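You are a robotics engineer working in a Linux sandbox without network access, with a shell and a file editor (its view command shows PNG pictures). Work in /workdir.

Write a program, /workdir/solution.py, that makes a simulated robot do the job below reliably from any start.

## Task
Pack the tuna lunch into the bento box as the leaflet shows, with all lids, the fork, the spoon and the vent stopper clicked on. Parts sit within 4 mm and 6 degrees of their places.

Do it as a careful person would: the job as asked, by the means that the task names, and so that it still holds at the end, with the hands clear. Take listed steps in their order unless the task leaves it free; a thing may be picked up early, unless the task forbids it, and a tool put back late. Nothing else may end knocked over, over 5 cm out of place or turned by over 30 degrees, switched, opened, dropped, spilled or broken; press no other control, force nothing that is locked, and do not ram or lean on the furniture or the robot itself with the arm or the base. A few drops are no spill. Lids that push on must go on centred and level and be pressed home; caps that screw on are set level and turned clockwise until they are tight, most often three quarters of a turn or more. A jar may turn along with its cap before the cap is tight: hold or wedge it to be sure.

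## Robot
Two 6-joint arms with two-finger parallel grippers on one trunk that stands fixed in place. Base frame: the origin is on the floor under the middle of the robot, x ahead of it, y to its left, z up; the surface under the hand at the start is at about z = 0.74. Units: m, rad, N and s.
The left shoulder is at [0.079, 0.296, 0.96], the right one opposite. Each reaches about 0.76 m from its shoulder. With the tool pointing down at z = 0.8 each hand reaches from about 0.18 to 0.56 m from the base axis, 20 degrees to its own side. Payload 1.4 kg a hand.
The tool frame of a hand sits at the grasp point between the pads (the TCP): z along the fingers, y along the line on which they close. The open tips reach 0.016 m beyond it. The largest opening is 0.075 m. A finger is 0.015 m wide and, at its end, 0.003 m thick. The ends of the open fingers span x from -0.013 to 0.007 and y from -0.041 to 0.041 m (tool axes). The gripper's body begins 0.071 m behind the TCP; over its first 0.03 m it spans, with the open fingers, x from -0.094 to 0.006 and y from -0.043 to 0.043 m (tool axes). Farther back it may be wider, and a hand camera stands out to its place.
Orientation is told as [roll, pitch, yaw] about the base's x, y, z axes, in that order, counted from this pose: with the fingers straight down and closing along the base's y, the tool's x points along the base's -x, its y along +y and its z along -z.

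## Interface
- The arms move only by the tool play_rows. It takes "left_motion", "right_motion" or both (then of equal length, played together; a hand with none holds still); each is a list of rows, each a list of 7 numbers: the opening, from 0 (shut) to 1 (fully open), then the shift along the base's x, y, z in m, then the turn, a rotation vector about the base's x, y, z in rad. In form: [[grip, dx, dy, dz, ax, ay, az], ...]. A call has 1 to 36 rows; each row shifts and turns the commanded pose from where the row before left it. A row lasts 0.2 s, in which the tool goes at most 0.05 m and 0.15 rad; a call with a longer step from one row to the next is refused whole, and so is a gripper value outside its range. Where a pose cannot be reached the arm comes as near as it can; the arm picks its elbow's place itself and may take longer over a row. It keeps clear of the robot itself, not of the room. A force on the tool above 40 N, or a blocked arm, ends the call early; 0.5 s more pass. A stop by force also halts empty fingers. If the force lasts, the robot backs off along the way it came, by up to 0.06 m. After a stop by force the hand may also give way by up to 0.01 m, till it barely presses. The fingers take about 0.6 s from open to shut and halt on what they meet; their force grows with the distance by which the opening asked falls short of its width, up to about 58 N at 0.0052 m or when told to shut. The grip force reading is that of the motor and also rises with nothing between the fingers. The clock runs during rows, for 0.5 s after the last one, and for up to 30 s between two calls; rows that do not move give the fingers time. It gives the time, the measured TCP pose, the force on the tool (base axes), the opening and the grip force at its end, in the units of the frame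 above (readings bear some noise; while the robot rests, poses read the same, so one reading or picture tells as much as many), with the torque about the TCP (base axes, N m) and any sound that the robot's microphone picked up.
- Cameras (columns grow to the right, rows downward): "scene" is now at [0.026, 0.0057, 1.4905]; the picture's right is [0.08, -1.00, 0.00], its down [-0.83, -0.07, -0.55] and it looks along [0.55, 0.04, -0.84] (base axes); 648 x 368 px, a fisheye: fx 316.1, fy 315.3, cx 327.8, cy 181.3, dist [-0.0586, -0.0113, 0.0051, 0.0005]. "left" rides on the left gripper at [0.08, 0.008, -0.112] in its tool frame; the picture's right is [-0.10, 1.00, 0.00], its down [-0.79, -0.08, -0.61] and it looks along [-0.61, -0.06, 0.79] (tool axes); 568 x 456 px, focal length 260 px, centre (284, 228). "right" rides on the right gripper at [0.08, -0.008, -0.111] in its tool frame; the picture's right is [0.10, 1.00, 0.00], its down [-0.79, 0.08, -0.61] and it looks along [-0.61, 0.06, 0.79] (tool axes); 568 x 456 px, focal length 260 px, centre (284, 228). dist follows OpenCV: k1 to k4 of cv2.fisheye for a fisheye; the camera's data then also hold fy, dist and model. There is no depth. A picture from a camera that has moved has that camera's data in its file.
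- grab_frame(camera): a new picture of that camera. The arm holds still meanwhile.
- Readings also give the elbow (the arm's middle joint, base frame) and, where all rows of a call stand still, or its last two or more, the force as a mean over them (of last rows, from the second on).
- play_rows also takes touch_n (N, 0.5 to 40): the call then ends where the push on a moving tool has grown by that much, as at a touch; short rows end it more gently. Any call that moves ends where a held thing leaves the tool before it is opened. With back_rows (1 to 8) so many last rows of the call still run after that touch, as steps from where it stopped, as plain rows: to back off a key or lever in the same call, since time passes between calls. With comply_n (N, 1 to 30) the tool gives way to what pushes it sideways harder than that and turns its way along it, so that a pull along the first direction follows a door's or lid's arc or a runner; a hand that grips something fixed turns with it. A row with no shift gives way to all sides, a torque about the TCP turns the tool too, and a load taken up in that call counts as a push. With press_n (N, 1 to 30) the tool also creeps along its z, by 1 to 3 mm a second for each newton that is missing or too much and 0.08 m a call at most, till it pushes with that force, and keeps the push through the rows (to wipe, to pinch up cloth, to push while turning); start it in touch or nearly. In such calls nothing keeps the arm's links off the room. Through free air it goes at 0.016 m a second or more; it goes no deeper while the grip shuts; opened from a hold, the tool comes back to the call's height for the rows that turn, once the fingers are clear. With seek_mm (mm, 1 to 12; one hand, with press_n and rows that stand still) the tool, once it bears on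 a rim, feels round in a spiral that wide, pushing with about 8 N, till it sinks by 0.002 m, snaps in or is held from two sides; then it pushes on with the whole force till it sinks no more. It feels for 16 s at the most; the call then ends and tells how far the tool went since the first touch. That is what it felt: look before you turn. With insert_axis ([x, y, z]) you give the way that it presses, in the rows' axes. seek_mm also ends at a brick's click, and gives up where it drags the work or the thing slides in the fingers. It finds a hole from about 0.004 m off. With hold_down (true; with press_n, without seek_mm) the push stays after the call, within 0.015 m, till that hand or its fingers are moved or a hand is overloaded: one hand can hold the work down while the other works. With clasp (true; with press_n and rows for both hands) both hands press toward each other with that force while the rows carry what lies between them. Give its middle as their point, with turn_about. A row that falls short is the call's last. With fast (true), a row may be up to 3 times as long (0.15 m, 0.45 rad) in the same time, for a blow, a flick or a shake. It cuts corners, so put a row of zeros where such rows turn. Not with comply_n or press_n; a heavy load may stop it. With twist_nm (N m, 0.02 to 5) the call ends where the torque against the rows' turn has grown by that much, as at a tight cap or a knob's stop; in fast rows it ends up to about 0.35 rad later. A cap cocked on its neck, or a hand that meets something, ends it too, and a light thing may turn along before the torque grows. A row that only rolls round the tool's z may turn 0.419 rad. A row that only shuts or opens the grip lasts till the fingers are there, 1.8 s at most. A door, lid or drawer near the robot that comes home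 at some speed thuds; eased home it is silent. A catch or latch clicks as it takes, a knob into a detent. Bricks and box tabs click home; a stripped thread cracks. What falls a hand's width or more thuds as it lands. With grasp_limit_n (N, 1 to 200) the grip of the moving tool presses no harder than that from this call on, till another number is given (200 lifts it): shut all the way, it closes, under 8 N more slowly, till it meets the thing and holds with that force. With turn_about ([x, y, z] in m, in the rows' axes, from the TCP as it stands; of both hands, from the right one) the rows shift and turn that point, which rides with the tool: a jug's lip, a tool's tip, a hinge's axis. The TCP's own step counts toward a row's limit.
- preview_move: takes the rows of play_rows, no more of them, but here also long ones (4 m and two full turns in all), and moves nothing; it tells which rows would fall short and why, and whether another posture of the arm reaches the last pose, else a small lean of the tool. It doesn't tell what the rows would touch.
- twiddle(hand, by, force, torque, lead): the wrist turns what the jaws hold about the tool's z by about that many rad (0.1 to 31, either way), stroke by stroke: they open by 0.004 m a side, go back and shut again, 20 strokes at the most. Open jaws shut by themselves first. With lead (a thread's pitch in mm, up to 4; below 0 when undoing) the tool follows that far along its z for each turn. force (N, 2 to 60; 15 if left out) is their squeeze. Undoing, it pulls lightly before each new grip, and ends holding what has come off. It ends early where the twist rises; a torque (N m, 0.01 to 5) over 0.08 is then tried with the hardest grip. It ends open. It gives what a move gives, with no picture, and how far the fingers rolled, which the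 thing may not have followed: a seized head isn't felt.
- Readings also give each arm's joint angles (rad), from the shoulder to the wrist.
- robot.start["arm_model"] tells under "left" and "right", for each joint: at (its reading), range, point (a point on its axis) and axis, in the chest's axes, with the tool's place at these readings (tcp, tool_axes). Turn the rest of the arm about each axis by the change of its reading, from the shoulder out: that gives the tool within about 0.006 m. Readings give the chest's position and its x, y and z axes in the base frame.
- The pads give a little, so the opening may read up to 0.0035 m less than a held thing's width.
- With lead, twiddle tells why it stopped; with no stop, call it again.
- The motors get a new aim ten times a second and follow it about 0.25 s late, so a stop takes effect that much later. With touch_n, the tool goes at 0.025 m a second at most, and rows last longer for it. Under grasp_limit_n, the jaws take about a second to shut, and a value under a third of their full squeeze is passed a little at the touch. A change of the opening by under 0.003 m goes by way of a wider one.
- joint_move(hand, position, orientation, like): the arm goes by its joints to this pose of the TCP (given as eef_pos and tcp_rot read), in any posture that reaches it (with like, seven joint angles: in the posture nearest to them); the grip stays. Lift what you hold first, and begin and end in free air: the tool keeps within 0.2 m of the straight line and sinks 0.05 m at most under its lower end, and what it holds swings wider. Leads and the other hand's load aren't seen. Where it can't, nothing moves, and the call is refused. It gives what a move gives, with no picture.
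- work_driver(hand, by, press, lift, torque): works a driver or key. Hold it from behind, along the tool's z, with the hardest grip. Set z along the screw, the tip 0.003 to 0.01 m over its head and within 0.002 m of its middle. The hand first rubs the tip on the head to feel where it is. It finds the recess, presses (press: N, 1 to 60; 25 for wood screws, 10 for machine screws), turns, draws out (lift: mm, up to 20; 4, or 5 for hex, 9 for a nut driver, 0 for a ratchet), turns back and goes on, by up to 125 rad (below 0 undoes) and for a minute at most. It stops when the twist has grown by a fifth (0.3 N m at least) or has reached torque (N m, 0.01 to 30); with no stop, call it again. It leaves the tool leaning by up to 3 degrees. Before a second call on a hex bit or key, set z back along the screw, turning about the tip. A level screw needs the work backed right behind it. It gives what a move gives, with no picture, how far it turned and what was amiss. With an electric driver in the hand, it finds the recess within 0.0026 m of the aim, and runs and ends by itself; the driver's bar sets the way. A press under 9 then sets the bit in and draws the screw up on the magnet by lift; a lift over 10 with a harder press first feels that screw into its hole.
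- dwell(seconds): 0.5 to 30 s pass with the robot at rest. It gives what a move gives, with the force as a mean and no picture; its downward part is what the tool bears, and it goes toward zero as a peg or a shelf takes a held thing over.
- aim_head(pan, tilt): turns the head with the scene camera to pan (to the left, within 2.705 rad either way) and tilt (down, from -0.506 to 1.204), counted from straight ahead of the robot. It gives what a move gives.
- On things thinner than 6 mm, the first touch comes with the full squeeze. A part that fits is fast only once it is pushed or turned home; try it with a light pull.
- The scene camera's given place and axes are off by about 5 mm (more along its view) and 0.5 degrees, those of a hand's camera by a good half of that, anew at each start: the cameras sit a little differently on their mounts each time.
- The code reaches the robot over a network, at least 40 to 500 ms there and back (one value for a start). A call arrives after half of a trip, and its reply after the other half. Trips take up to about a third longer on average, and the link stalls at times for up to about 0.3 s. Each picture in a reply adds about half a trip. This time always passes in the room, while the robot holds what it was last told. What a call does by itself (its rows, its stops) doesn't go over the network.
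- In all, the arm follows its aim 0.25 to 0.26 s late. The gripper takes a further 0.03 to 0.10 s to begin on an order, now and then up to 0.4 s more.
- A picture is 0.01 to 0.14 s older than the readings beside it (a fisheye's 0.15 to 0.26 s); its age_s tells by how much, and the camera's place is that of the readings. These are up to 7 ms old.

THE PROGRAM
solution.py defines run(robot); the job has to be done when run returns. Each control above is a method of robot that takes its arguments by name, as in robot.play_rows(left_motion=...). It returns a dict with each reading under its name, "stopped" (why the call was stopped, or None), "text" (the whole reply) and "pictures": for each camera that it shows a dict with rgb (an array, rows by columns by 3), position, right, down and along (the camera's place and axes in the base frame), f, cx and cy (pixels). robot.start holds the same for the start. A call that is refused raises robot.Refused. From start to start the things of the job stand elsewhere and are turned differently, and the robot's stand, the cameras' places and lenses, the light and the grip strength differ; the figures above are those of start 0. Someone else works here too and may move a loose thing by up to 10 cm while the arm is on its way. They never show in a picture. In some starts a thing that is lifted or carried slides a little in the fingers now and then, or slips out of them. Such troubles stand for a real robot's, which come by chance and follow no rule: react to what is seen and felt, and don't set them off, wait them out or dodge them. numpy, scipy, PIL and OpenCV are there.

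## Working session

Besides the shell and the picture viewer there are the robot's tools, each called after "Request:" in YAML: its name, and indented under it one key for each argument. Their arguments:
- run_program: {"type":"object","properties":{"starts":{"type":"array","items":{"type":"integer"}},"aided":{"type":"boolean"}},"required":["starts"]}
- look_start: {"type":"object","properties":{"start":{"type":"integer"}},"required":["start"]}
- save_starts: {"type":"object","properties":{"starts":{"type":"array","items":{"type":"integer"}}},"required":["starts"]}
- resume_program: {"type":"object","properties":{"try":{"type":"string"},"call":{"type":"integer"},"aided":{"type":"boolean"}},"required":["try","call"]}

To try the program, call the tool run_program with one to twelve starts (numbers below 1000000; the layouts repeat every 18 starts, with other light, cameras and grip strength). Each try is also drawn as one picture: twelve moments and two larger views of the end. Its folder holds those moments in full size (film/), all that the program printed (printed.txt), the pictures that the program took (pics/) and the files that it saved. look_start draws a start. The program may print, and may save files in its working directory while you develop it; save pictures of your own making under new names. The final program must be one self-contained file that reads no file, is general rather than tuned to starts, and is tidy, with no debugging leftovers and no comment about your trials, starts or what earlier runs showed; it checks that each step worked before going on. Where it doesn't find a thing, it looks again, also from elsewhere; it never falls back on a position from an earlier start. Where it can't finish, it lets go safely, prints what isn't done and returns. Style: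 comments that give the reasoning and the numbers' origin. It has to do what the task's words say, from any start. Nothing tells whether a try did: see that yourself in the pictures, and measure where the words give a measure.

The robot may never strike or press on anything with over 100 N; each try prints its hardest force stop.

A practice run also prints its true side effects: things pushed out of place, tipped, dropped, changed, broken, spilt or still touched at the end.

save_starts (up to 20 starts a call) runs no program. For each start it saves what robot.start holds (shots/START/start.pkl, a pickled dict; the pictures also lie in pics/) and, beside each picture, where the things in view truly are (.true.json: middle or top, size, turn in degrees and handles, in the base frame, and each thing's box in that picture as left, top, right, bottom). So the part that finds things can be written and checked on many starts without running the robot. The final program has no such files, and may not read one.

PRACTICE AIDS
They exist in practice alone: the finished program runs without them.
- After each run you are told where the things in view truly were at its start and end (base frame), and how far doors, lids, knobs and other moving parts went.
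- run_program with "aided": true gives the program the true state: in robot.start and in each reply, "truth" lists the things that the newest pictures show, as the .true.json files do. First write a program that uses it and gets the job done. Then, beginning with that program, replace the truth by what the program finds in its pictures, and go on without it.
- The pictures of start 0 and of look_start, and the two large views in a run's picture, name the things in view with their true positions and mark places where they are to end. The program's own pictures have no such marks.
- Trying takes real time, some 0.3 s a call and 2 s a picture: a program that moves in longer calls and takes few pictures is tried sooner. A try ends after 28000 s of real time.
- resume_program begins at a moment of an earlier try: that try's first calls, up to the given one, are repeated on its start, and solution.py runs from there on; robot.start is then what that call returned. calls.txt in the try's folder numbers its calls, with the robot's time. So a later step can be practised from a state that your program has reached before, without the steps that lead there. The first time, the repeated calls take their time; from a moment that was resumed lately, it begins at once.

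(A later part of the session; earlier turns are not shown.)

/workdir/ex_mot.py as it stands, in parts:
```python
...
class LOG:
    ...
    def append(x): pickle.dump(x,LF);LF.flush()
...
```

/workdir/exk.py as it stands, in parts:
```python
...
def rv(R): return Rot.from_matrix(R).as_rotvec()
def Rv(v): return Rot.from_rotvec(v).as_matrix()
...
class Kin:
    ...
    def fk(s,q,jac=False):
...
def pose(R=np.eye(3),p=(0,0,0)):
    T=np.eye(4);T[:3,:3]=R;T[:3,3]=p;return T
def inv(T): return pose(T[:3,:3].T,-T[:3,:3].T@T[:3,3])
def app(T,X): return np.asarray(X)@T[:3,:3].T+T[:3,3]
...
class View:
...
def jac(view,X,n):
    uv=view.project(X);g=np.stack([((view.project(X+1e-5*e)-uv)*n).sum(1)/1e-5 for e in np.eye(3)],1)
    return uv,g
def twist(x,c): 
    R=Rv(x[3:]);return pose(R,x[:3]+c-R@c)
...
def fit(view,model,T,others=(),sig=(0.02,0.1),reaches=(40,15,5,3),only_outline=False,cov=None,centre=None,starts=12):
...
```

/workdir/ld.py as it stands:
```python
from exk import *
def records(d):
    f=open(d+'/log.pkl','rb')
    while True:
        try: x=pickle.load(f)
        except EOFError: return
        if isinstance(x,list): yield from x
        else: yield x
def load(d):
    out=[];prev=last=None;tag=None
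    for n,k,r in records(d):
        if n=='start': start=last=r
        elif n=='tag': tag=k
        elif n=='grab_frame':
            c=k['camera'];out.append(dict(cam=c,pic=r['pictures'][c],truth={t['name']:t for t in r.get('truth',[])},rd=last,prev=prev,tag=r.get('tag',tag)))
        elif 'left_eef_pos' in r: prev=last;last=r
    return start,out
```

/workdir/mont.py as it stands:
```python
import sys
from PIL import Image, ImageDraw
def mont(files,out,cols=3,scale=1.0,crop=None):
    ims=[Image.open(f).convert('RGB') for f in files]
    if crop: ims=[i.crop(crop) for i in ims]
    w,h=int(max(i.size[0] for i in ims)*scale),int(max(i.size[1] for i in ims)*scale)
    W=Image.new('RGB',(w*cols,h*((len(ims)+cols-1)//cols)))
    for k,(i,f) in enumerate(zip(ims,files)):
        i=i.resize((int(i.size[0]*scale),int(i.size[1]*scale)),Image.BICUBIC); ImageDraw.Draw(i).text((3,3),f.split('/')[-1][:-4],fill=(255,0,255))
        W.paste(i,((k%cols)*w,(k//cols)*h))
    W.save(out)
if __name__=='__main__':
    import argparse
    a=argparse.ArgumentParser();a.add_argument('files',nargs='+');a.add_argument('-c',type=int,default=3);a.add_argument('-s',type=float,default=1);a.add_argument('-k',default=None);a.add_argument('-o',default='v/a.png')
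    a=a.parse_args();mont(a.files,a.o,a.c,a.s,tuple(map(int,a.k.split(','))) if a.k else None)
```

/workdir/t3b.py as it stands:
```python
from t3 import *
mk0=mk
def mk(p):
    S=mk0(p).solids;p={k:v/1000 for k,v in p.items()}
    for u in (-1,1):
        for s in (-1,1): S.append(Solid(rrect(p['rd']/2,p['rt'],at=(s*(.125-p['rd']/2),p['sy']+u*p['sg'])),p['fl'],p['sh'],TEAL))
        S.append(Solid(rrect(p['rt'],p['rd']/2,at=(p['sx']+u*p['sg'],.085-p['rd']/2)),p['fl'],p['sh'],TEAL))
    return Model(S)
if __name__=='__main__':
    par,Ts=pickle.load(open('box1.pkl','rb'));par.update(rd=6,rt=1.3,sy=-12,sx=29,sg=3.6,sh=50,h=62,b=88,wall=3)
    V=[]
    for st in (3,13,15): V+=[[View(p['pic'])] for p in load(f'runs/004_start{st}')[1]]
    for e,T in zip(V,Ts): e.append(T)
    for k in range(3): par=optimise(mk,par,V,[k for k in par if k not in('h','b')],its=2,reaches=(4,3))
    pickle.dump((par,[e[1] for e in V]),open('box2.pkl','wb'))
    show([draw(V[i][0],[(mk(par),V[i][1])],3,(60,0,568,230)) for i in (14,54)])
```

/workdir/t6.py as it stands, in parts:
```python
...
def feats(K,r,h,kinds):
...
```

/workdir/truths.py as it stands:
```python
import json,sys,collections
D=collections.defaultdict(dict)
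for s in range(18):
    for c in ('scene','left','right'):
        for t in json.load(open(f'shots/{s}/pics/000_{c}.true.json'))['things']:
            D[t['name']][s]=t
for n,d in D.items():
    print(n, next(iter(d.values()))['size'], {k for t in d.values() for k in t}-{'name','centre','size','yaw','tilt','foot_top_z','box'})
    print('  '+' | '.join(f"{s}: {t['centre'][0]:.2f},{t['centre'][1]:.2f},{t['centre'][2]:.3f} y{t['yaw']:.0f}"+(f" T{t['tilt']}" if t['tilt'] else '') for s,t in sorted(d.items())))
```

View /workdir/v/a.png

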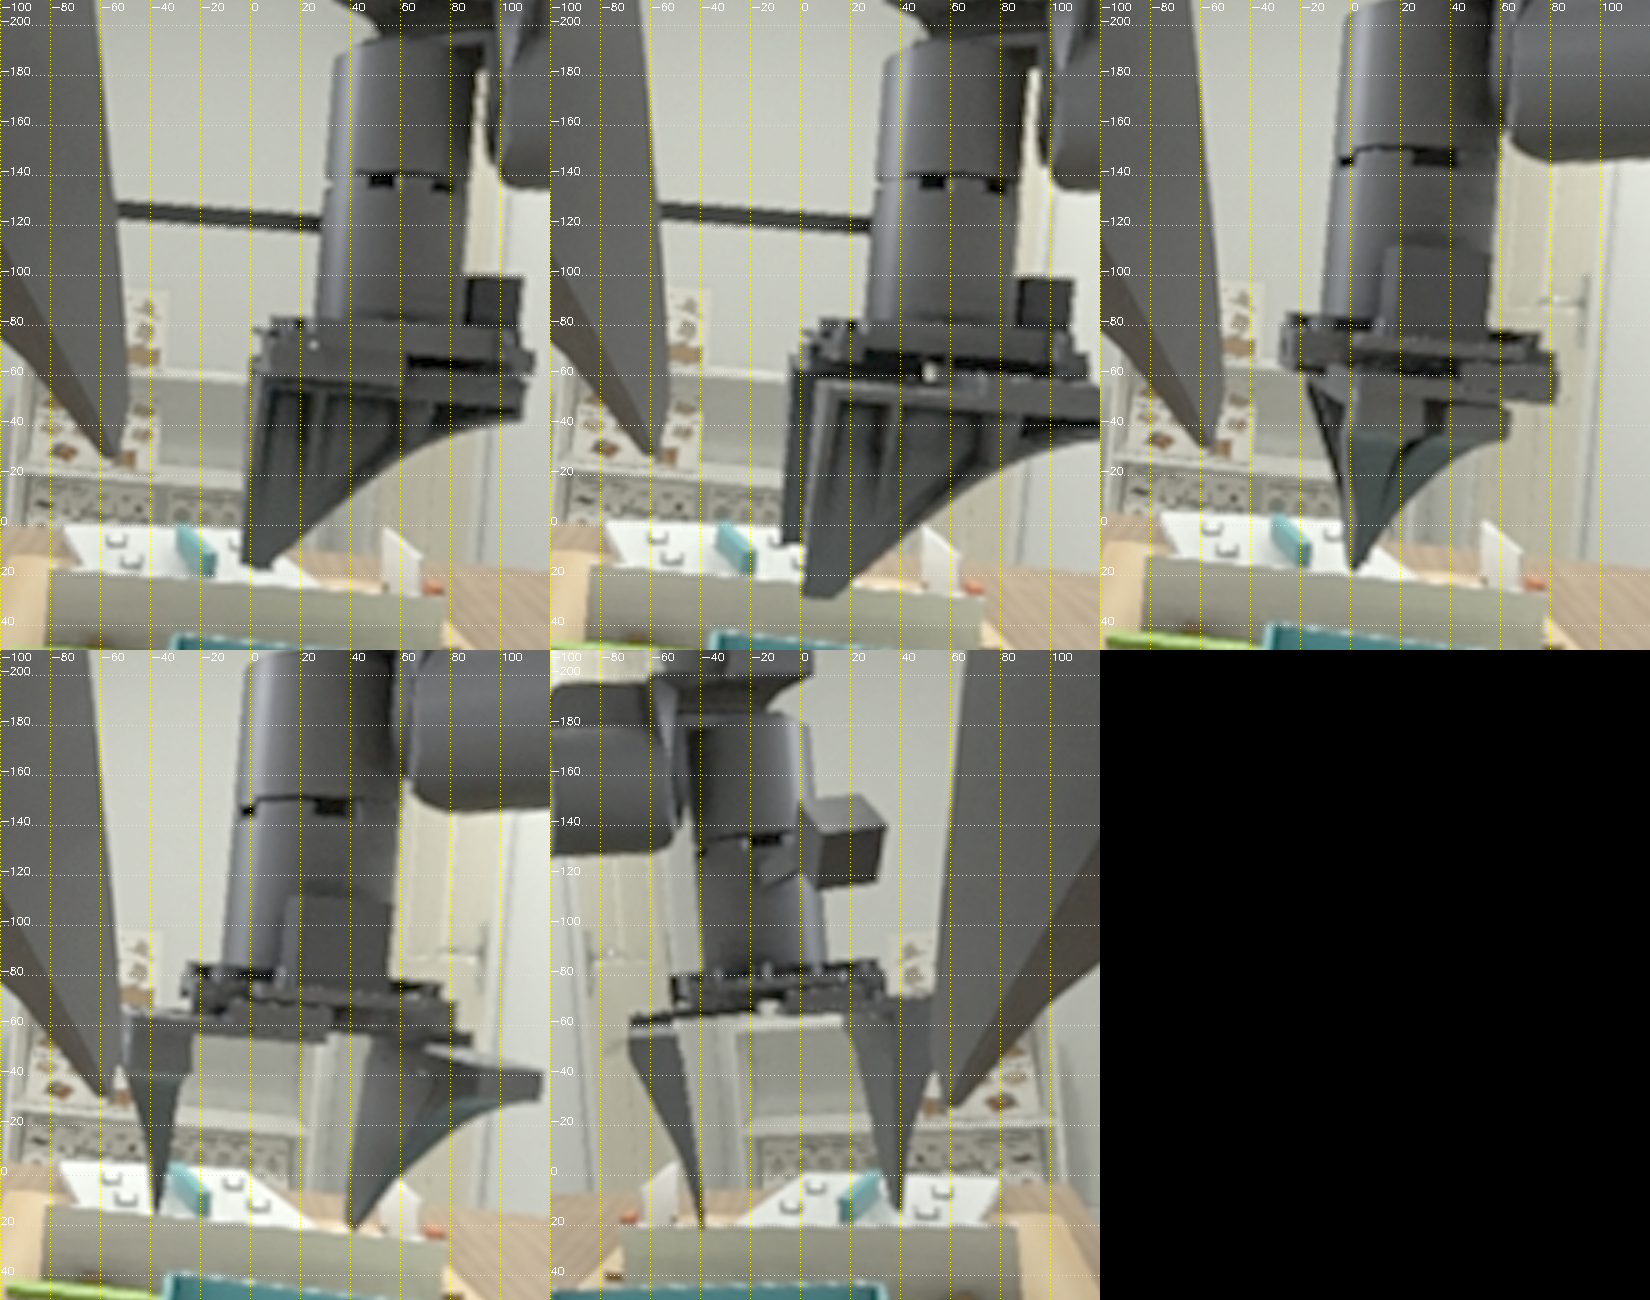

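```bash
cd /workdir; export OMP_NUM_THREADS=1 OPENBLAS_NUM_THREADS=1
cat t4.py t11.py t3.py
```

```text
from ld import *
from scipy.optimize import least_squares
np.set_printoptions(linewidth=200,suppress=True,precision=2)
par,Ts=pickle.load(open('box3.pkl','rb'));i0=0
D={}
for st in (3,13,15):
    s,P=load(f'runs/004_start{st}');Tb=Ts[i0:i0+len(P)];i0+=len(P)
    for h in ('left','right'):
        K=Kin(s,h);rows=[]
        for p,T in zip(P,Tb):
            if p['cam']!=h: continue
            tool=pose(rpy2R(p['rd'][h+'_tcp_rot']),p['rd'][h+'_eef_pos']);cam=pose(camR(p['pic']),p['pic']['position'])
            b=p['truth']['bento box'];q=joints(p['rd'],h);q2=K.ik(tool[:3,3],tool[:3,:3],q)
            rows.append(dict(q=q if q2 is None else q2,dq=q-joints(p['prev'],h),M=inv(tool)@cam,C=inv(T),B=flat(*b['centre'][:2],0.74,np.radians(b['yaw']))))
        D[st,h]=(K,rows)
pickle.dump(D,open('kin.pkl','wb'))
for (st,h),(K,rows) in D.items():
    M=np.mean([r['M'] for r in rows],0);u,_,v=np.linalg.svd(M[:3,:3]);M[:3,:3]=u@v
    if st==3: print(h,M.round(4).tolist(),np.std([r['M'][:3,3] for r in rows],0)*1000)
    def res(x):
        out=[]
        for r in rows:
            p,R=K.fk(r['q']+x[:6]);C=pose(R,p)@M@pose(Rv(x[9:12]),x[6:9]);O=r['B']@pose(Rz(x[14]),(x[12],x[13],x[15]))@r['C']
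            E=inv(pose(R,p))@O@inv(C)@pose(R,p);out+=[*(E[:3,3]*1000),*(np.degrees(rv(E[:3,:3]))*3)]
        return np.r_[out,x[6:9]/0.003,x[9:12]/0.005,x[12:14]/0.0003,x[14]/0.005,x[15]/0.0003]
    S=least_squares(res,np.zeros(16),loss='soft_l1');r=S.fun[:6*len(rows)].reshape(-1,6)/[1,1,1,3,3,3]
    print(st,h,'dq',np.degrees(S.x[:6]),'cam',S.x[6:9]*1000,np.degrees(S.x[9:12]),'res',r.std(0))
from ortho import *
from t3b import mk
np.set_printoptions(linewidth=200,suppress=True,precision=2)
par,Ts=pickle.load(open('box3.pkl','rb'));par.update(r=6,ri=3,bev=1.2,wall=3,fl=3,x1=-78,x2=0,x3=78,ry=-49,rh=13,ch=13,cx=78,cy=37,ix=-48,iy=37,sx=30);M=mk(par)
D,MM=pickle.load(open('kin2.pkl','rb'))
im=np.full((6*2*90,77*20,3),255,np.uint8);out={}
for a,st in enumerate((3,15)):
    s,P=load(f'runs/005_start{st}');P=P[:77];E=[];cor=np.eye(4);out[st]=[]
    for i,p in enumerate(P):
        v=View(p['pic']);b=p['truth']['bento box'];B=flat(*b['centre'][:2],0.74,np.radians(b['yaw']))
        F=fit(v,M,inv(v.T@cor)@B,reaches=(40,15,6,3) if i==0 else (12,6,3),sig=(0.015,0.05) if i==0 else (0.004,0.02));C=B@inv(F['T']);cor=inv(v.T)@C;out[st].append(C)
        t=C@inv(MM['left']);t0=v.T@inv(MM['left']);E.append(np.r_[(t[:3,3]-t0[:3,3])*1000,np.degrees(rv(t[:3,:3]@t0[:3,:3].T))*4])
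    E=np.array(E);E-=np.median(E,0)
    for j in range(6):
        y0=(a*6+j)*90+45;cv2.line(im,(0,y0),(2000,y0),(200,200,200));cv2.putText(im,f'{st} '+['x','y','z','rx','ry','rz'][j],(3,y0-30),0,0.5,(0,0,0))
        cv2.polylines(im,[np.c_[np.arange(77)*20+10,y0-E[:,j]*15].astype(np.int32)],False,(255,0,0) if j<3 else (0,0,255),2)
for k in range(5):
    cv2.line(im,(k*340,0),(k*340,2000),(0,0,0))
    for u in (4,12): cv2.line(im,(k*340+u*20+10,0),(k*340+u*20+10,2000),(0,200,0))
show(im);pickle.dump(out,open('sweep.pkl','wb'))
from ortho import *
def mk(p):
    p={k:v/1000 for k,v in p.items()};g=lambda *k:[p[x] for x in k]
    S=[Solid(rrect(.128,p['b'],p['r']),0,p['h'],TEAL,p['bev'],rrect(.128-p['wall'],p['b']-p['wall'],p['ri']),p['fl'])]
    for x in (p['x1'],p['x2'],p['x3']): S.append(Solid(disc(p['ro'],at=(x,p['ry'])),p['fl'],p['rh'],TEAL,0,disc(p['rin'],at=(x,p['ry'])),p['fl']))
    for s in (-1,1):
        S.append(Solid(rrect(p['ct'],p['cl'],at=(p['cx']+s*p['cd'],p['cy'])),p['fl'],p['ch'],TEAL))
        S.append(Solid(rrect(p['cl'],p['ct'],at=(p['cx'],p['cy']+s*p['cd'])),p['fl'],p['ch'],TEAL))
        S.append(Solid(rrect(p['it'],p['il'],at=(p['ix']+s*p['idx'],p['iy'])),p['fl'],p['ih'],TEAL))
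        for u in (-1,1): S.append(Solid(rrect(p['pl'],p['it'],at=(p['ix']+s*p['px'],p['iy']+u*p['idy'])),p['fl'],p['ih'],TEAL))
    return Model(S)
par=dict(b=88,r=7,h=62,bev=.5,wall=3,ri=4,fl=3,x1=-77.5,x2=0,x3=77.5,ry=-49,ro=24.2,rin=21.7,rh=12,ct=1.1,cl=15,cx=78,cy=37,cd=27.7,ch=12,it=1.1,il=10,ix=-50,iy=38,idx=53,idy=30,ih=22,pl=4,px=40)
if __name__=='__main__':
    C=pickle.load(open('cams0.pkl','rb'));V=[]
    for st in (3,13,15):
        s,P=load(f'runs/004_start{st}')
        for p,c in zip(P,C[st]):
            b=p['truth']['bento box'];B=flat(*b['centre'][:2],0.74,np.radians(b['yaw']));V.append([View(p['pic']),inv(c)@B])
    for k in range(3): par=optimise(mk,par,V,list(par),its=2,reaches=(4,3))
    pickle.dump((par,[e[1] for e in V]),open('box1.pkl','wb'))
    res=0.0002;M=mk(par);ims=[]
    for d in (0.123,0.119): 
        ims.append(grid(ortho(V,(d,-.04,.064),(0,1,0),(0,0,-1),300,320,res,None,np.array([-1,0,0]),0.45),-.04,.064,res,gain=2))
        ims.append(grid(ortho(V,(-d,-.04,.064),(0,1,0),(0,0,-1),300,320,res,None,np.array([1,0,0]),0.45),-.04,.064,res,gain=2))
        ims.append(grid(ortho(V,(0,d-.04,.064),(1,0,0),(0,0,-1),300,320,res,None,np.array([0,-1,0]),0.45),0,.064,res,gain=2))
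    show(ims,cols=3)
```

```bash
cd /workdir; export OMP_NUM_THREADS=1 OPENBLAS_NUM_THREADS=1; cat > t14.py <<'E'
from ortho import *
from t3b import mk
import t6
par,Ts=pickle.load(open('box3.pkl','rb'));par.update(r=6,ri=3,bev=1.2,wall=3,fl=3,x1=-78,x2=0,x3=78,ry=-49,rh=13,ch=13,cx=78,cy=37,ix=-48,iy=37,sx=30);M=mk(par)
D,MM=t6.D,t6.MM
def solve(K,rows,h,kinds):
    Fs=[t6.feats(K,r,h,kinds) for r in rows];Y=[]
    for r in rows:
        t=r['B']@r['C']@inv(MM[h]);p,R=K.fk(r['q']);Y.append(np.r_[t[:3,3]-p,rv(t[:3,:3]@R.T)])
    w=1/np.array([.0007]*3+[.003]*3);A=np.array(Fs)*w[:,None];Y=np.array(Y)*w;e=[]
    for i in range(len(rows)):
        a=np.delete(A,i,0).reshape(-1,A.shape[2]);y=np.delete(Y,i,0).ravel();x=np.linalg.solve(a.T@a+np.eye(a.shape[1]),a.T@y);e.append((Y[i]-A[i]@x)/w)
    return np.array(e)
for st in (3,13,15):
    s,P=load(f'runs/004_start{st}')
    for h in ('left','right'):
        K,rows=D[st,h];Q=[p for p in P if p['cam']==h];print(st,h,len(rows),len(Q),end=' ')
        for it in range(2):
            e=solve(K,rows,h,'jhg');sc=[]
            for r,p,d in zip(rows,Q,e):
                t=r['B']@r['C']@inv(MM[h]);t=pose(Rv(-d[3:])@t[:3,:3],t[:3,3]-d[:3]);v=View(p['pic'])
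                F=fit(v,M,inv(t@MM[h])@r['B'],reaches=(20,8,4,3),sig=(0.005,0.02),starts=24);r['C']=inv(F['T']);r['H']=F['H'];r['c']=F['c'];sc.append(F['score'])
        print(np.round(np.percentile(sc,[0,50,100]),2))
pickle.dump((D,MM),open('kin4.pkl','wb'))
for kinds in ("j",'jh','jg','jhg',"jbhg",'jthg','jshg','js2hg','jbtlhg','jbtwlgs2hpq'):
    out=[]
    for (st,h),(K,rows) in D.items():
        e=solve(K,rows,h,kinds);out+=[np.median(np.linalg.norm(e[:,:3],axis=1))*1000,np.degrees(np.median(np.linalg.norm(e[:,3:],axis=1)))]
    print(kinds.ljust(12),np.array(out[::2]),np.array(out[1::2]))
E
time python t14.py
```

```text
eef-fk [-0.34  0.08 -0.11  0.    0.01 -0.02] [0.28 0.24 0.2  0.06 0.07 0.05]
3 left 28 28 [0.41 0.45 0.54]
3 right 28 28 [0.45 0.48 0.6 ]
13 left 28 28 [0.42 0.47 0.55]
13 right 28 28 [0.39 0.48 0.54]
15 left 28 28 [0.41 0.48 0.54]
15 right 28 28 [0.35 0.48 0.54]
j            [1.72 1.59 1.65 3.42 2.48 2.01] [0.4  0.35 0.39 0.52 0.36 0.27]
jh           [1.37 1.31 1.92 3.35 2.57 1.55] [0.42 0.31 0.37 0.55 0.36 0.34]
jg           [1.59 1.27 1.82 3.31 2.19 1.88] [0.44 0.34 0.45 0.52 0.43 0.3 ]
jhg          [1.29 1.08 1.74 3.44 2.26 1.46] [0.4  0.31 0.4  0.55 0.39 0.32]
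jbhg         [1.35 1.05 1.31 2.46 1.27 1.14] [0.41 0.34 0.32 0.5  0.32 0.29]
jthg         [1.29 1.08 1.74 3.46 2.26 1.46] [0.4  0.31 0.4  0.56 0.39 0.32]
jshg         [1.36 1.05 1.75 2.99 1.96 1.53] [0.42 0.32 0.41 0.57 0.41 0.29]
js2hg        [1.36 1.07 1.77 2.75 1.83 1.55] [0.42 0.32 0.41 0.61 0.38 0.32]
jbtlhg       [1.53 1.22 1.4  2.67 1.36 1.15] [0.43 0.31 0.32 0.51 0.34 0.29]
jbtwlgs2hpq  [1.4  1.1  1.42 2.38 1.24 1.29] [0.33 0.31 0.36 0.6  0.37 0.31]
real	1m21.637s
user	1m16.628s
sys	0m1.203s
```

```bash
cd /workdir; export OMP_NUM_THREADS=1 OPENBLAS_NUM_THREADS=1; cat > t15.py <<'E'
from ortho import *
import t6
D,MM=pickle.load(open('kin4.pkl','rb'))
for (st,h),(K,rows) in D.items():
    def res(x,rows=rows):
        out=[]
        for r in rows:
            q=r['q'];p,R,J,P=K.fk(q,True);c=p-R[:,2]*0.13-R[:,0]*0.03;g=np.array([np.cross(J[3:,i],c-P[i])[2] for i in range(6)])
            p,R=K.fk(q+x[:6]+np.sign(r['dq'])*x[18:24]+g*x[24:30]);C=twist(x[12:18],K.pt[0])@pose(R,p)@MM[h]@twist(x[6:12],np.zeros(3))
            T0=inv(r['C']);T=inv(C)@r['B'];E=T@inv(T0);cc=r['c'];e=np.r_[app(E,cc)-cc,rv(E[:3,:3])]
            out.append(e)
        return np.array(out)
    W=[np.linalg.inv(np.linalg.cholesky(np.linalg.inv(r['H'])*1.5**2+np.diag([.0005]*3+[.002]*3)**2)) for r in rows]
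    sg=np.r_[[.04]*6,[.003]*3,[.005]*3,[.01]*3,[.03]*3,[.003]*6,[.1]*6]
    from scipy.optimize import least_squares
    S=least_squares(lambda z:np.r_[np.concatenate([w@e for w,e in zip(W,res(z*sg))]),z],np.zeros(30),loss='soft_l1');x=S.x*sg;e=res(x);sd=np.sqrt(np.diag(np.linalg.inv(S.jac.T@S.jac)))*sg
    d=np.degrees
    print(st,h,'dq',d(x[:6]),'cam',x[6:9]*1000,d(x[9:12]),'base',x[12:15]*1000,d(x[15:18]),'\n    back',d(x[18:24]),'grav',x[24:],'res',e.std(0)[:3]*1000,d(e.std(0)[3:]))
print('sd',d(sd[:6]),sd[6:9]*1000,d(sd[9:12]),sd[12:15]*1000,d(sd[15:18]),d(sd[18:24]),sd[24:])
print(np.mean([np.sqrt(np.diag(np.linalg.inv(r['H']))) for r in rows],0)*[1000,1000,1000,57,57,57])
E
time python t15.py
```

```text
eef-fk [-0.34  0.08 -0.11  0.    0.01 -0.02] [0.28 0.24 0.2  0.06 0.07 0.05]
3 left dq [-0.06 -0.2  -0.49  0.02 -0.56 -0.07] cam [-2.48  2.56 -1.31] [-0.07 -0.2  -0.08] base [ 1.98  1.99 -1.33] [0.29 0.14 0.03] 
    back [-0.12 -0.04 -0.02 -0.03 -0.05 -0.  ] grav [ 0.   -0.02 -0.02 -0.08  0.05 -0.  ] res [0.29 0.41 0.56] [0.3  0.29 0.19]
3 right dq [-0.19 -0.37  0.61 -2.52  0.04 -3.12] cam [1.79 2.63 0.45] [0.2  0.24 0.07] base [-8.32  2.74 -0.27] [-0.07  0.06 -0.11] 
    back [-0.09  0.   -0.01 -0.01 -0.04 -0.03] grav [-0.   -0.02  0.01 -0.01 -0.03 -0.  ] res [0.34 0.25 0.37] [0.19 0.17 0.22]
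13 left dq [-0.56  1.49 -1.12 -0.78 -1.05 -0.44] cam [0.27 1.99 4.7 ] [ 0.02 -0.06 -0.04] base [-9.15 -2.35 -0.02] [ 0.24 -0.99  0.31] 
    back [-0.11 -0.02  0.01 -0.01 -0.05  0.01] grav [-0.   -0.01 -0.01 -0.14 -0.03 -0.03] res [0.34 0.41 0.52] [0.19 0.28 0.21]
13 right dq [-0.03 -0.94 -0.18 -4.   -0.52  4.66] cam [-0.97  1.02 -0.33] [ 0.01 -0.32 -0.11] base [-12.78  -4.79  -1.92] [ 0.1  -0.06 -0.02] 
    back [-0.1   0.    0.01 -0.01 -0.   -0.03] grav [ 0.   -0.04 -0.04  0.12 -0.02  0.  ] res [0.51 4.3  1.06] [0.51 0.32 0.25]
15 left dq [ 0.17  0.29 -0.08 -2.82  2.31  1.71] cam [-0.82 -2.82 -0.88] [-0.07 -0.17 -0.13] base [-15.12  -1.5   -1.26] [ 0.17 -0.44 -0.1 ] 
    back [-0.1  -0.01 -0.   -0.03 -0.   -0.02] grav [-0.   -0.01  0.02 -0.09 -0.01  0.02] res [0.3  0.53 0.72] [0.22 0.2  0.15]
15 right dq [-0.39 -0.94  0.69  1.18 -1.11 -0.32] cam [-0.25  1.25 -2.77] [-0.03 -0.27 -0.18] base [ 8.29  1.24 -5.77] [-0.19 -1.08 -0.22] 
    back [-0.11  0.01  0.03  0.02 -0.04  0.  ] grav [ 0.   -0.05 -0.02 -0.05 -0.1  -0.01] res [0.36 0.53 0.7 ] [0.25 0.18 0.17]
sd [1.4  0.84 0.97 0.31 0.11 0.42] [0.87 1.01 0.91] [0.08 0.23 0.3 ] [1.42 1.45 2.36] [0.31 0.32 1.4 ] [0.02 0.02 0.03 0.03 0.03 0.03] [0.1  0.02 0.06 0.06 0.1  0.1 ]
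[0.06 0.09 0.14 0.08 0.09 0.06]
real	0m50.894s
user	0m49.837s
sys	0m0.116s
```

```bash
cd /workdir
python truths.py | cut -c1-620 | sed 's/0\.\([0-9]\)/.\1/g; s/ | /|/g; s/: /:/g'
```

```text
bento box [.256, .176, .062] set()
  0:.30,.27,.771 y3|1:.51,.18,.771 y-98|2:.53,.11,.771 y-86|3:.43,.05,.771 y-94|4:.33,.09,.771 y-162|5:.41,.15,.771 y3|6:.30,.05,.771 y-69|7:.31,.09,.771 y-2|8:.44,.06,.771 y173|9:.47,.17,.771 y-95|10:.34,.04,.771 y-76|11:.41,.19,.771 y5|12:.33,.22,.771 y89|13:.38,.01,.771 y-90|14:.37,.14,.771 y-176|15:.38,.04,.771 y90|16:.37,.23,.771 y-92|17:.42,.15,.771 y-90
long divider [.247, .009, .052] set()
  0:.35,.47,.776 y0|1:.47,.43,.776 y7|2:.53,.34,.776 y0|3:.40,.29,.776 y2|4:.37,.34,.776 y3|5:.34,.45,.776 y-1|6:.35,.30,.776 y-1|7:.37,.30,.776 y-3|8:.40,.36,.776 y-2|9:.47,.42,.776 y0|10:.36,.30,.776 y5|11:.39,.39,.776 y-3|12:.41,.48,.776 y0|13:.34,.24,.776 y0|14:.35,.42,.776 y0|15:.35,.29,.776 y2|16:.36,.47,.776 y4|17:.40,.39,.776 y-2
short divider [.094, .003, .052] set()
  0:.49,.61,.776 y-90 T3|1:.59,.60,.776 y-83 T3|2:.67,.49,.776 y-90 T3|3:.54,.44,.776 y-88 T3|4:.50,.48,.776 y-87 T3|5:.49,.59,.776 y-91 T3|6:.49,.44,.776 y-91 T3|7:.52,.44,.776 y-93 T3|8:.54,.50,.776 y-92 T3|9:.61,.57,.776 y-90 T3|10:.49,.45,.776 y-85 T3|11:.54,.53,.776 y-93 T3|12:.56,.63,.776 y-90 T3|13:.48,.38,.776 y-90 T3|14:.49,.57,.776 y-90 T3|15:.49,.44,.776 y-88 T3|16:.49,.62,.776 y-86 T3|17:.55,.53,.776 y-92 T3
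ice pack [.1, .054, .016] set()
  0:.58,-.08,.748 y52|1:.47,-.21,.758 y-100|2:.63,-.14,.758 y-90|3:.64,-.22,.748 y23|4:.49,-.15,.758 y-175|5:.55,-.11,.755 y-33 T7|6:.50,-.08,.754 y83 T7|7:.52,.15,.748 y-104|8:.53,-.14,.758 y-90|9:.61,-.17,.758 y-74|10:.51,-.10,.756 y83 T9|11:.54,-.01,.757 y-107 T10|12:.43,-.08,.758 y-117|13:.50,-.28,.758 y-127|14:.50,-.04,.758 y18|15:.52,-.27,.758 y-169|16:.57,-.12,.748 y-71|17:.57,.09,.748 y99
tuna salad tub [.1, .054, .032] set()
  0:.48,-.07,.766 y95|1:.46,-.35,.761 y164 T12|2:.55,-.14,.766 y-90|3:.49,-.15,.766 y-91|4:.40,-.19,.766 y-90|5:.37,-.07,.766 y-157|6:.49,-.20,.766 y-166|7:.32,-.17,.766 y175|8:.45,-.14,.766 y-90|9:.41,-.21,.766 y-74|10:.50,-.24,.766 y84|11:.45,-.09,.766 y-90|12:.51,.19,.756 y137|13:.40,-.24,.766 y-90|14:.27,-.15,.766 y170|15:.35,-.17,.766 y102|16:.48,-.02,.766 y-84|17:.45,-.09,.766 y-90
cracker pack [.05, .05, .044] set()
  0:.54,-.24,.768 y-46 T12|1:.34,-.33,.767 y8 T15|2:.55,-.37,.769 y67 T16|3:.56,-.36,.772 y-54|4:.45,-.43,.767 y78 T13|5:.25,-.09,.772 y-176|6:.37,-.14,.772 y77|7:.58,-.28,.762 y75|8:.61,-.24,.762 y142|9:.65,-.28,.767 y-179 T13|10:.31,-.43,.767 y5 T14|11:.64,-.18,.762 y113|12:.24,-.28,.767 y-166 T14|13:.55,-.43,.768 y-169 T16|14:.59,-.20,.762 y163|15:.30,-.43,.768 y-161 T17|16:.25,-.01,.772 y0|17:.46,-.34,.762 y173
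mayonnaise pot [.04, .04, .04] set()
  0:.22,-.02,.770 y-158|1:.30,-.11,.770 y-24|2:.47,-.35,.770 y-45|3:.30,-.26,.770 y-55|5:.22,-.29,.760 y-156|6:.37,-.28,.770 y-167|7:.45,-.09,.760 y69|8:.25,-.39,.760 y89|9:.69,-.14,.760 y-167|10:.27,-.23,.770 y47|11:.52,-.13,.770 y-112|12:.29,.05,.765 y-84 T19|13:.51,-.14,.760 y114|14:.23,-.32,.765 y63 T18|15:.57,-.35,.760 y40|16:.36,-.01,.770 y-21|17:.41,-.24,.770 y-121
celery pot [.04, .04, .04] set()
  0:.47,.06,.765 y101 T18|1:.68,-.12,.760 y129|2:.70,-.18,.760 y-18|3:.36,-.44,.760 y-58|4:.29,-.33,.770 y61|5:.23,-.21,.770 y-79|6:.54,-.34,.765 y-179 T19|7:.41,-.21,.770 y-124|8:.35,-.25,.770 y-81|9:.48,-.34,.760 y3|10:.23,-.45,.760 y176 T90|11:.37,-.19,.770 y47|12:.59,.01,.766 y-90 T22|13:.31,-.22,.770 y-46|14:.34,-.27,.770 y-10|15:.31,-.27,.770 y109|16:.21,-.21,.770 y-5|17:.29,-.24,.770 y118
onion pot [.04, .04, .04] set()
  0:.50,.16,.760 y32|1:.37,-.23,.770 y-142|2:.38,-.01,.760 y-166|3:.46,-.43,.760 y3|4:.27,-.16,.770 y47|5:.25,-.01,.770 y-130|6:.32,-.21,.770 y81|7:.32,-.26,.770 y-148|8:.24,.07,.760 y-72|9:.33,.07,.760 y-7|10:.58,-.27,.760 y-111|11:.24,-.14,.770 y78|12:.60,-.07,.760 y91|13:.23,-.31,.770 y72|14:.37,-.09,.770 y66|15:.22,-.03,.760 y-56|16:.50,-.21,.770 y13|17:.56,-.28,.770 y-129
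salad tub lid [.105, .059, .01] set()
  0:.39,-.23,.755 y143|1:.59,-.30,.755 y116|2:.47,-.10,.755 y83|3:.50,-.26,.755 y-13|4:.40,-.33,.755 y-90|5:.40,-.18,.755 y-90|6:.42,-.41,.754 y37 T10|7:.48,-.29,.755 y-170|8:.44,-.39,.751 y115 T6|9:.49,-.23,.755 y-90|10:.44,-.41,.754 y115 T8|11:.44,-.28,.755 y92|12:.55,-.26,.752 y-97 T8|13:.28,-.50,.750 y91 T6|14:.47,-.33,.752 y80 T8|15:.40,-.33,.755 y-90|16:.41,-.27,.753 y72 T8|17:.35,-.34,.745 y-178
mayonnaise pot lid [.046, .046, .01] set()
  0:.36,-.11,.755 y-155|1:.37,-.13,.755 y179|2:.47,-.44,.745 y-68|3:.25,.03,.745 y53|4:.37,-.44,.745 y-11|5:.48,-.26,.753 y14 T22|6:.27,-.33,.755 y-52|7:.23,-.26,.755 y88|8:.33,-.34,.755 y70|9:.30,-.23,.755 y2|10:.22,-.32,.755 y-108|11:.24,-.26,.755 y57|12:.26,-.12,.755 y47|13:.20,-.42,.755 y-57|14:.29,-.00,.751 y7 T16|15:.20,-.39,.754 y14 T21|16:.22,-.31,.745 y-82|17:.53,-.20,.755 y-19
celery pot lid [.046, .046, .01] set()
  0:.26,-.15,.755 y-165|1:.32,-.02,.755 y70|2:.36,-.08,.755 y132|3:.30,-.35,.755 y-2|4:.27,-.25,.755 y-136|5:.22,.10,.745 y165|6:.28,-.48,.745 y-67|7:.45,-.37,.755 y-70|8:.44,-.26,.755 y63|9:.42,-.08,.755 y34|10:.23,-.16,.755 y114|11:.35,-.37,.745 y160|12:.38,-.31,.745 y-179|13:.23,-.09,.745 y-170|14:.51,-.15,.755 y92|15:.42,-.47,.745 y154|16:.41,-.13,.755 y67|17:.27,-.11,.755 y25
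onion pot lid [.046, .046, .01] set()
  0:.35,.09,.745 y-67|1:.29,.05,.745 y72|2:.37,-.28,.755 y53|3:.31,-.13,.755 y-156|4:.51,-.30,.755 y116|5:.22,.21,.745 y-22|6:.21,-.18,.755 y-161|7:.33,-.42,.752 y-174 T17|8:.25,-.04,.745 y-118|9:.29,-.08,.755 y-135|10:.30,-.34,.755 y-63|11:.24,-.01,.751 y-89 T15|12:.34,-.11,.755 y23|13:.39,-.35,.755 y-166|14:.38,-.38,.745 y53|15:.20,-.27,.755 y141|16:.22,.11,.745 y-67|17:.25,-.02,.752 y-113 T19
bento lid [.262, .182, .035] set()
  0:.30,.66,.767 y-86|1:.42,.55,.767 y7|2:.50,.46,.767 y0|3:.38,.47,.767 y-77|4:.32,.51,.767 y-175|5:.31,.63,.767 y-132|6:.28,.49,.767 y101|7:.34,.42,.767 y-3|8:.37,.48,.767 y-2|9:.44,.54,.767 y0|10:.32,.48,.767 y124|11:.35,.57,.767 y66|12:.38,.65,.767 y162|13:.31,.35,.767 y0|14:.33,.61,.767 y79|15:.32,.41,.767 y2|16:.31,.66,.767 y-119|17:.40,.58,.767 y-66
lunch fork [.129, .022, .008] set()
  0:.28,.42,.762 y0|1:.40,.38,.762 y7|2:.46,.29,.762 y0|3:.33,.24,.762 y2|4:.30,.28,.762 y3|5:.27,.40,.762 y-1|6:.27,.25,.762 y-1|7:.29,.26,.762 y-3|8:.32,.32,.762 y-2|9:.39,.38,.762 y0|10:.29,.24,.762 y5|11:.32,.34,.762 y-3|12:.34,.43,.762 y0|13:.27,.19,.762 y0|14:.27,.38,.762 y0|15:.28,.23,.762 y2|16:.29,.41,.762 y4|17:.33,.34,.762 y-2
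lunch spoon [.129, .03, .008] set()
  0:.43,.42,.762 y0|1:.55,.40,.762 y7|2:.61,.29,.762 y0|3:.48,.25,.762 y2|4:.45,.29,.762 y3|5:.42,.40,.762 y-1|6:.42,.25,.762 y-1|7:.44,.25,.762 y-3|8:.47,.31,.762 y-2|9:.54,.38,.762 y0|10:.44,.25,.762 y5|11:.47,.34,.762 y-3|12:.49,.43,.762 y0|13:.41,.19,.762 y0|14:.42,.37,.762 y0|15:.43,.24,.762 y2|16:.44,.43,.762 y4|17:.47,.34,.762 y-2
vent stopper [.016, .016, .017] set()
  4:.58,.43,.748 y-173
```

```bash
cd /workdir; ls runs/003_start3/pics | tr '\n' ' '; python - <<'E'
import pickle,json
s=pickle.load(open('shots/0/start.pkl','rb'));print(s.keys());print(json.dumps(s['arm_model']['left']));print(s['arm_model']['right']['axis'],s['arm_model']['right']['range'])
E
python mont.py $(ls runs/003_start3/pics/*left.png | head -13 | tail -12) -c 4 -s 0.8 -k 0,0,568,330
```

```text
000_left.json 000_left.png 000_right.json 000_right.png 000_scene.json 000_scene.png 002_left.json 002_left.png 006_left.json 006_left.png 008_left.json 008_left.png 010_left.json 010_left.png 014_left.json 014_left.png 016_left.json 016_left.png 018_left.json 018_left.png 022_left.json 022_left.png 024_left.json 024_left.png 027_left.json 027_left.png 032_left.json 032_left.png 034_left.json 034_left.png 036_left.json 036_left.png 038_left.json 038_left.png 041_left.json 041_left.png 043_left.json 043_left.png 045_left.json 045_left.png 048_left.json 048_left.png 050_left.json 050_left.png 052_left.json 052_left.png 055_left.json 055_left.png dict_keys(['stopped', 'text', 'time_s', 'left_eef_pos', 'left_tcp_rot', 'left_contact_force', 'left_torque', 'left_finger_gap', 'left_grip_force', 'left_joint angles', 'left_elbow', 'right_eef_pos', 'right_tcp_rot', 'right_contact_force', 'right_torque', 'right_finger_gap', 'right_grip_force', 'right_joint angles', 'right_elbow',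 'chest position', 'chest axes', 'head pan, tilt', 'pictures', 'arm_model'])
{"at": [0.22567, 0.15411, 0.0, 1.70449, 1.27374, 1.57568, 0.22637], "range": [[-2.58309, 3.01942], [-1.53589, 2.05949], [0.0, 0.0], [0.03491, 3.05433], [-1.53589, 1.53589], [0.03491, 3.10669], [-2.05949, 2.05949]], "point": [[0.06, 0.3, -0.0409], [0.0795, 0.2955, 0.0], [0.0795, 0.2955, 0.0], [0.119, 0.2864, 0.2609], [0.3646, 0.2301, 0.2488], [0.4037, 0.2211, 0.1752], [0.3656, 0.23, 0.1395]], "axis": [[0.0, 0.0, -1.0], [0.2237, 0.9747, 0.0], [0.0, 0.0, 0.0], [0.2237, 0.9747, 0.0], [0.2237, 0.9747, 0.0], [0.9746, -0.2237, 0.0092], [-0.0101, -0.0028, 0.9999]], "slides": [false, false, false, false, false, false, false], "tcp": [0.3229, 0.2304, 0.0081], "tool_axes": [[-1.0, -0.0008, -0.0101], [-0.0008, 1.0, 0.0028], [0.0101, 0.0028, -0.9999]]}
[[0.0, 0.0, 1.0], [0.0032, 1.0, 0.0], [0.0, 0.0, 0.0], [0.0032, 1.0, 0.0], [0.0032, 1.0, 0.0], [-1.0, 0.0032, -0.0053], [0.0053, -0.0046, -1.0]] [[-2.58309, 3.01942], [-1.53589, 2.05949], [0.0, 0.0], [0.03491, 3.05433], [-1.53589, 1.53589], [0.03491, 3.10669], [-2.05949, 2.05949]]
```

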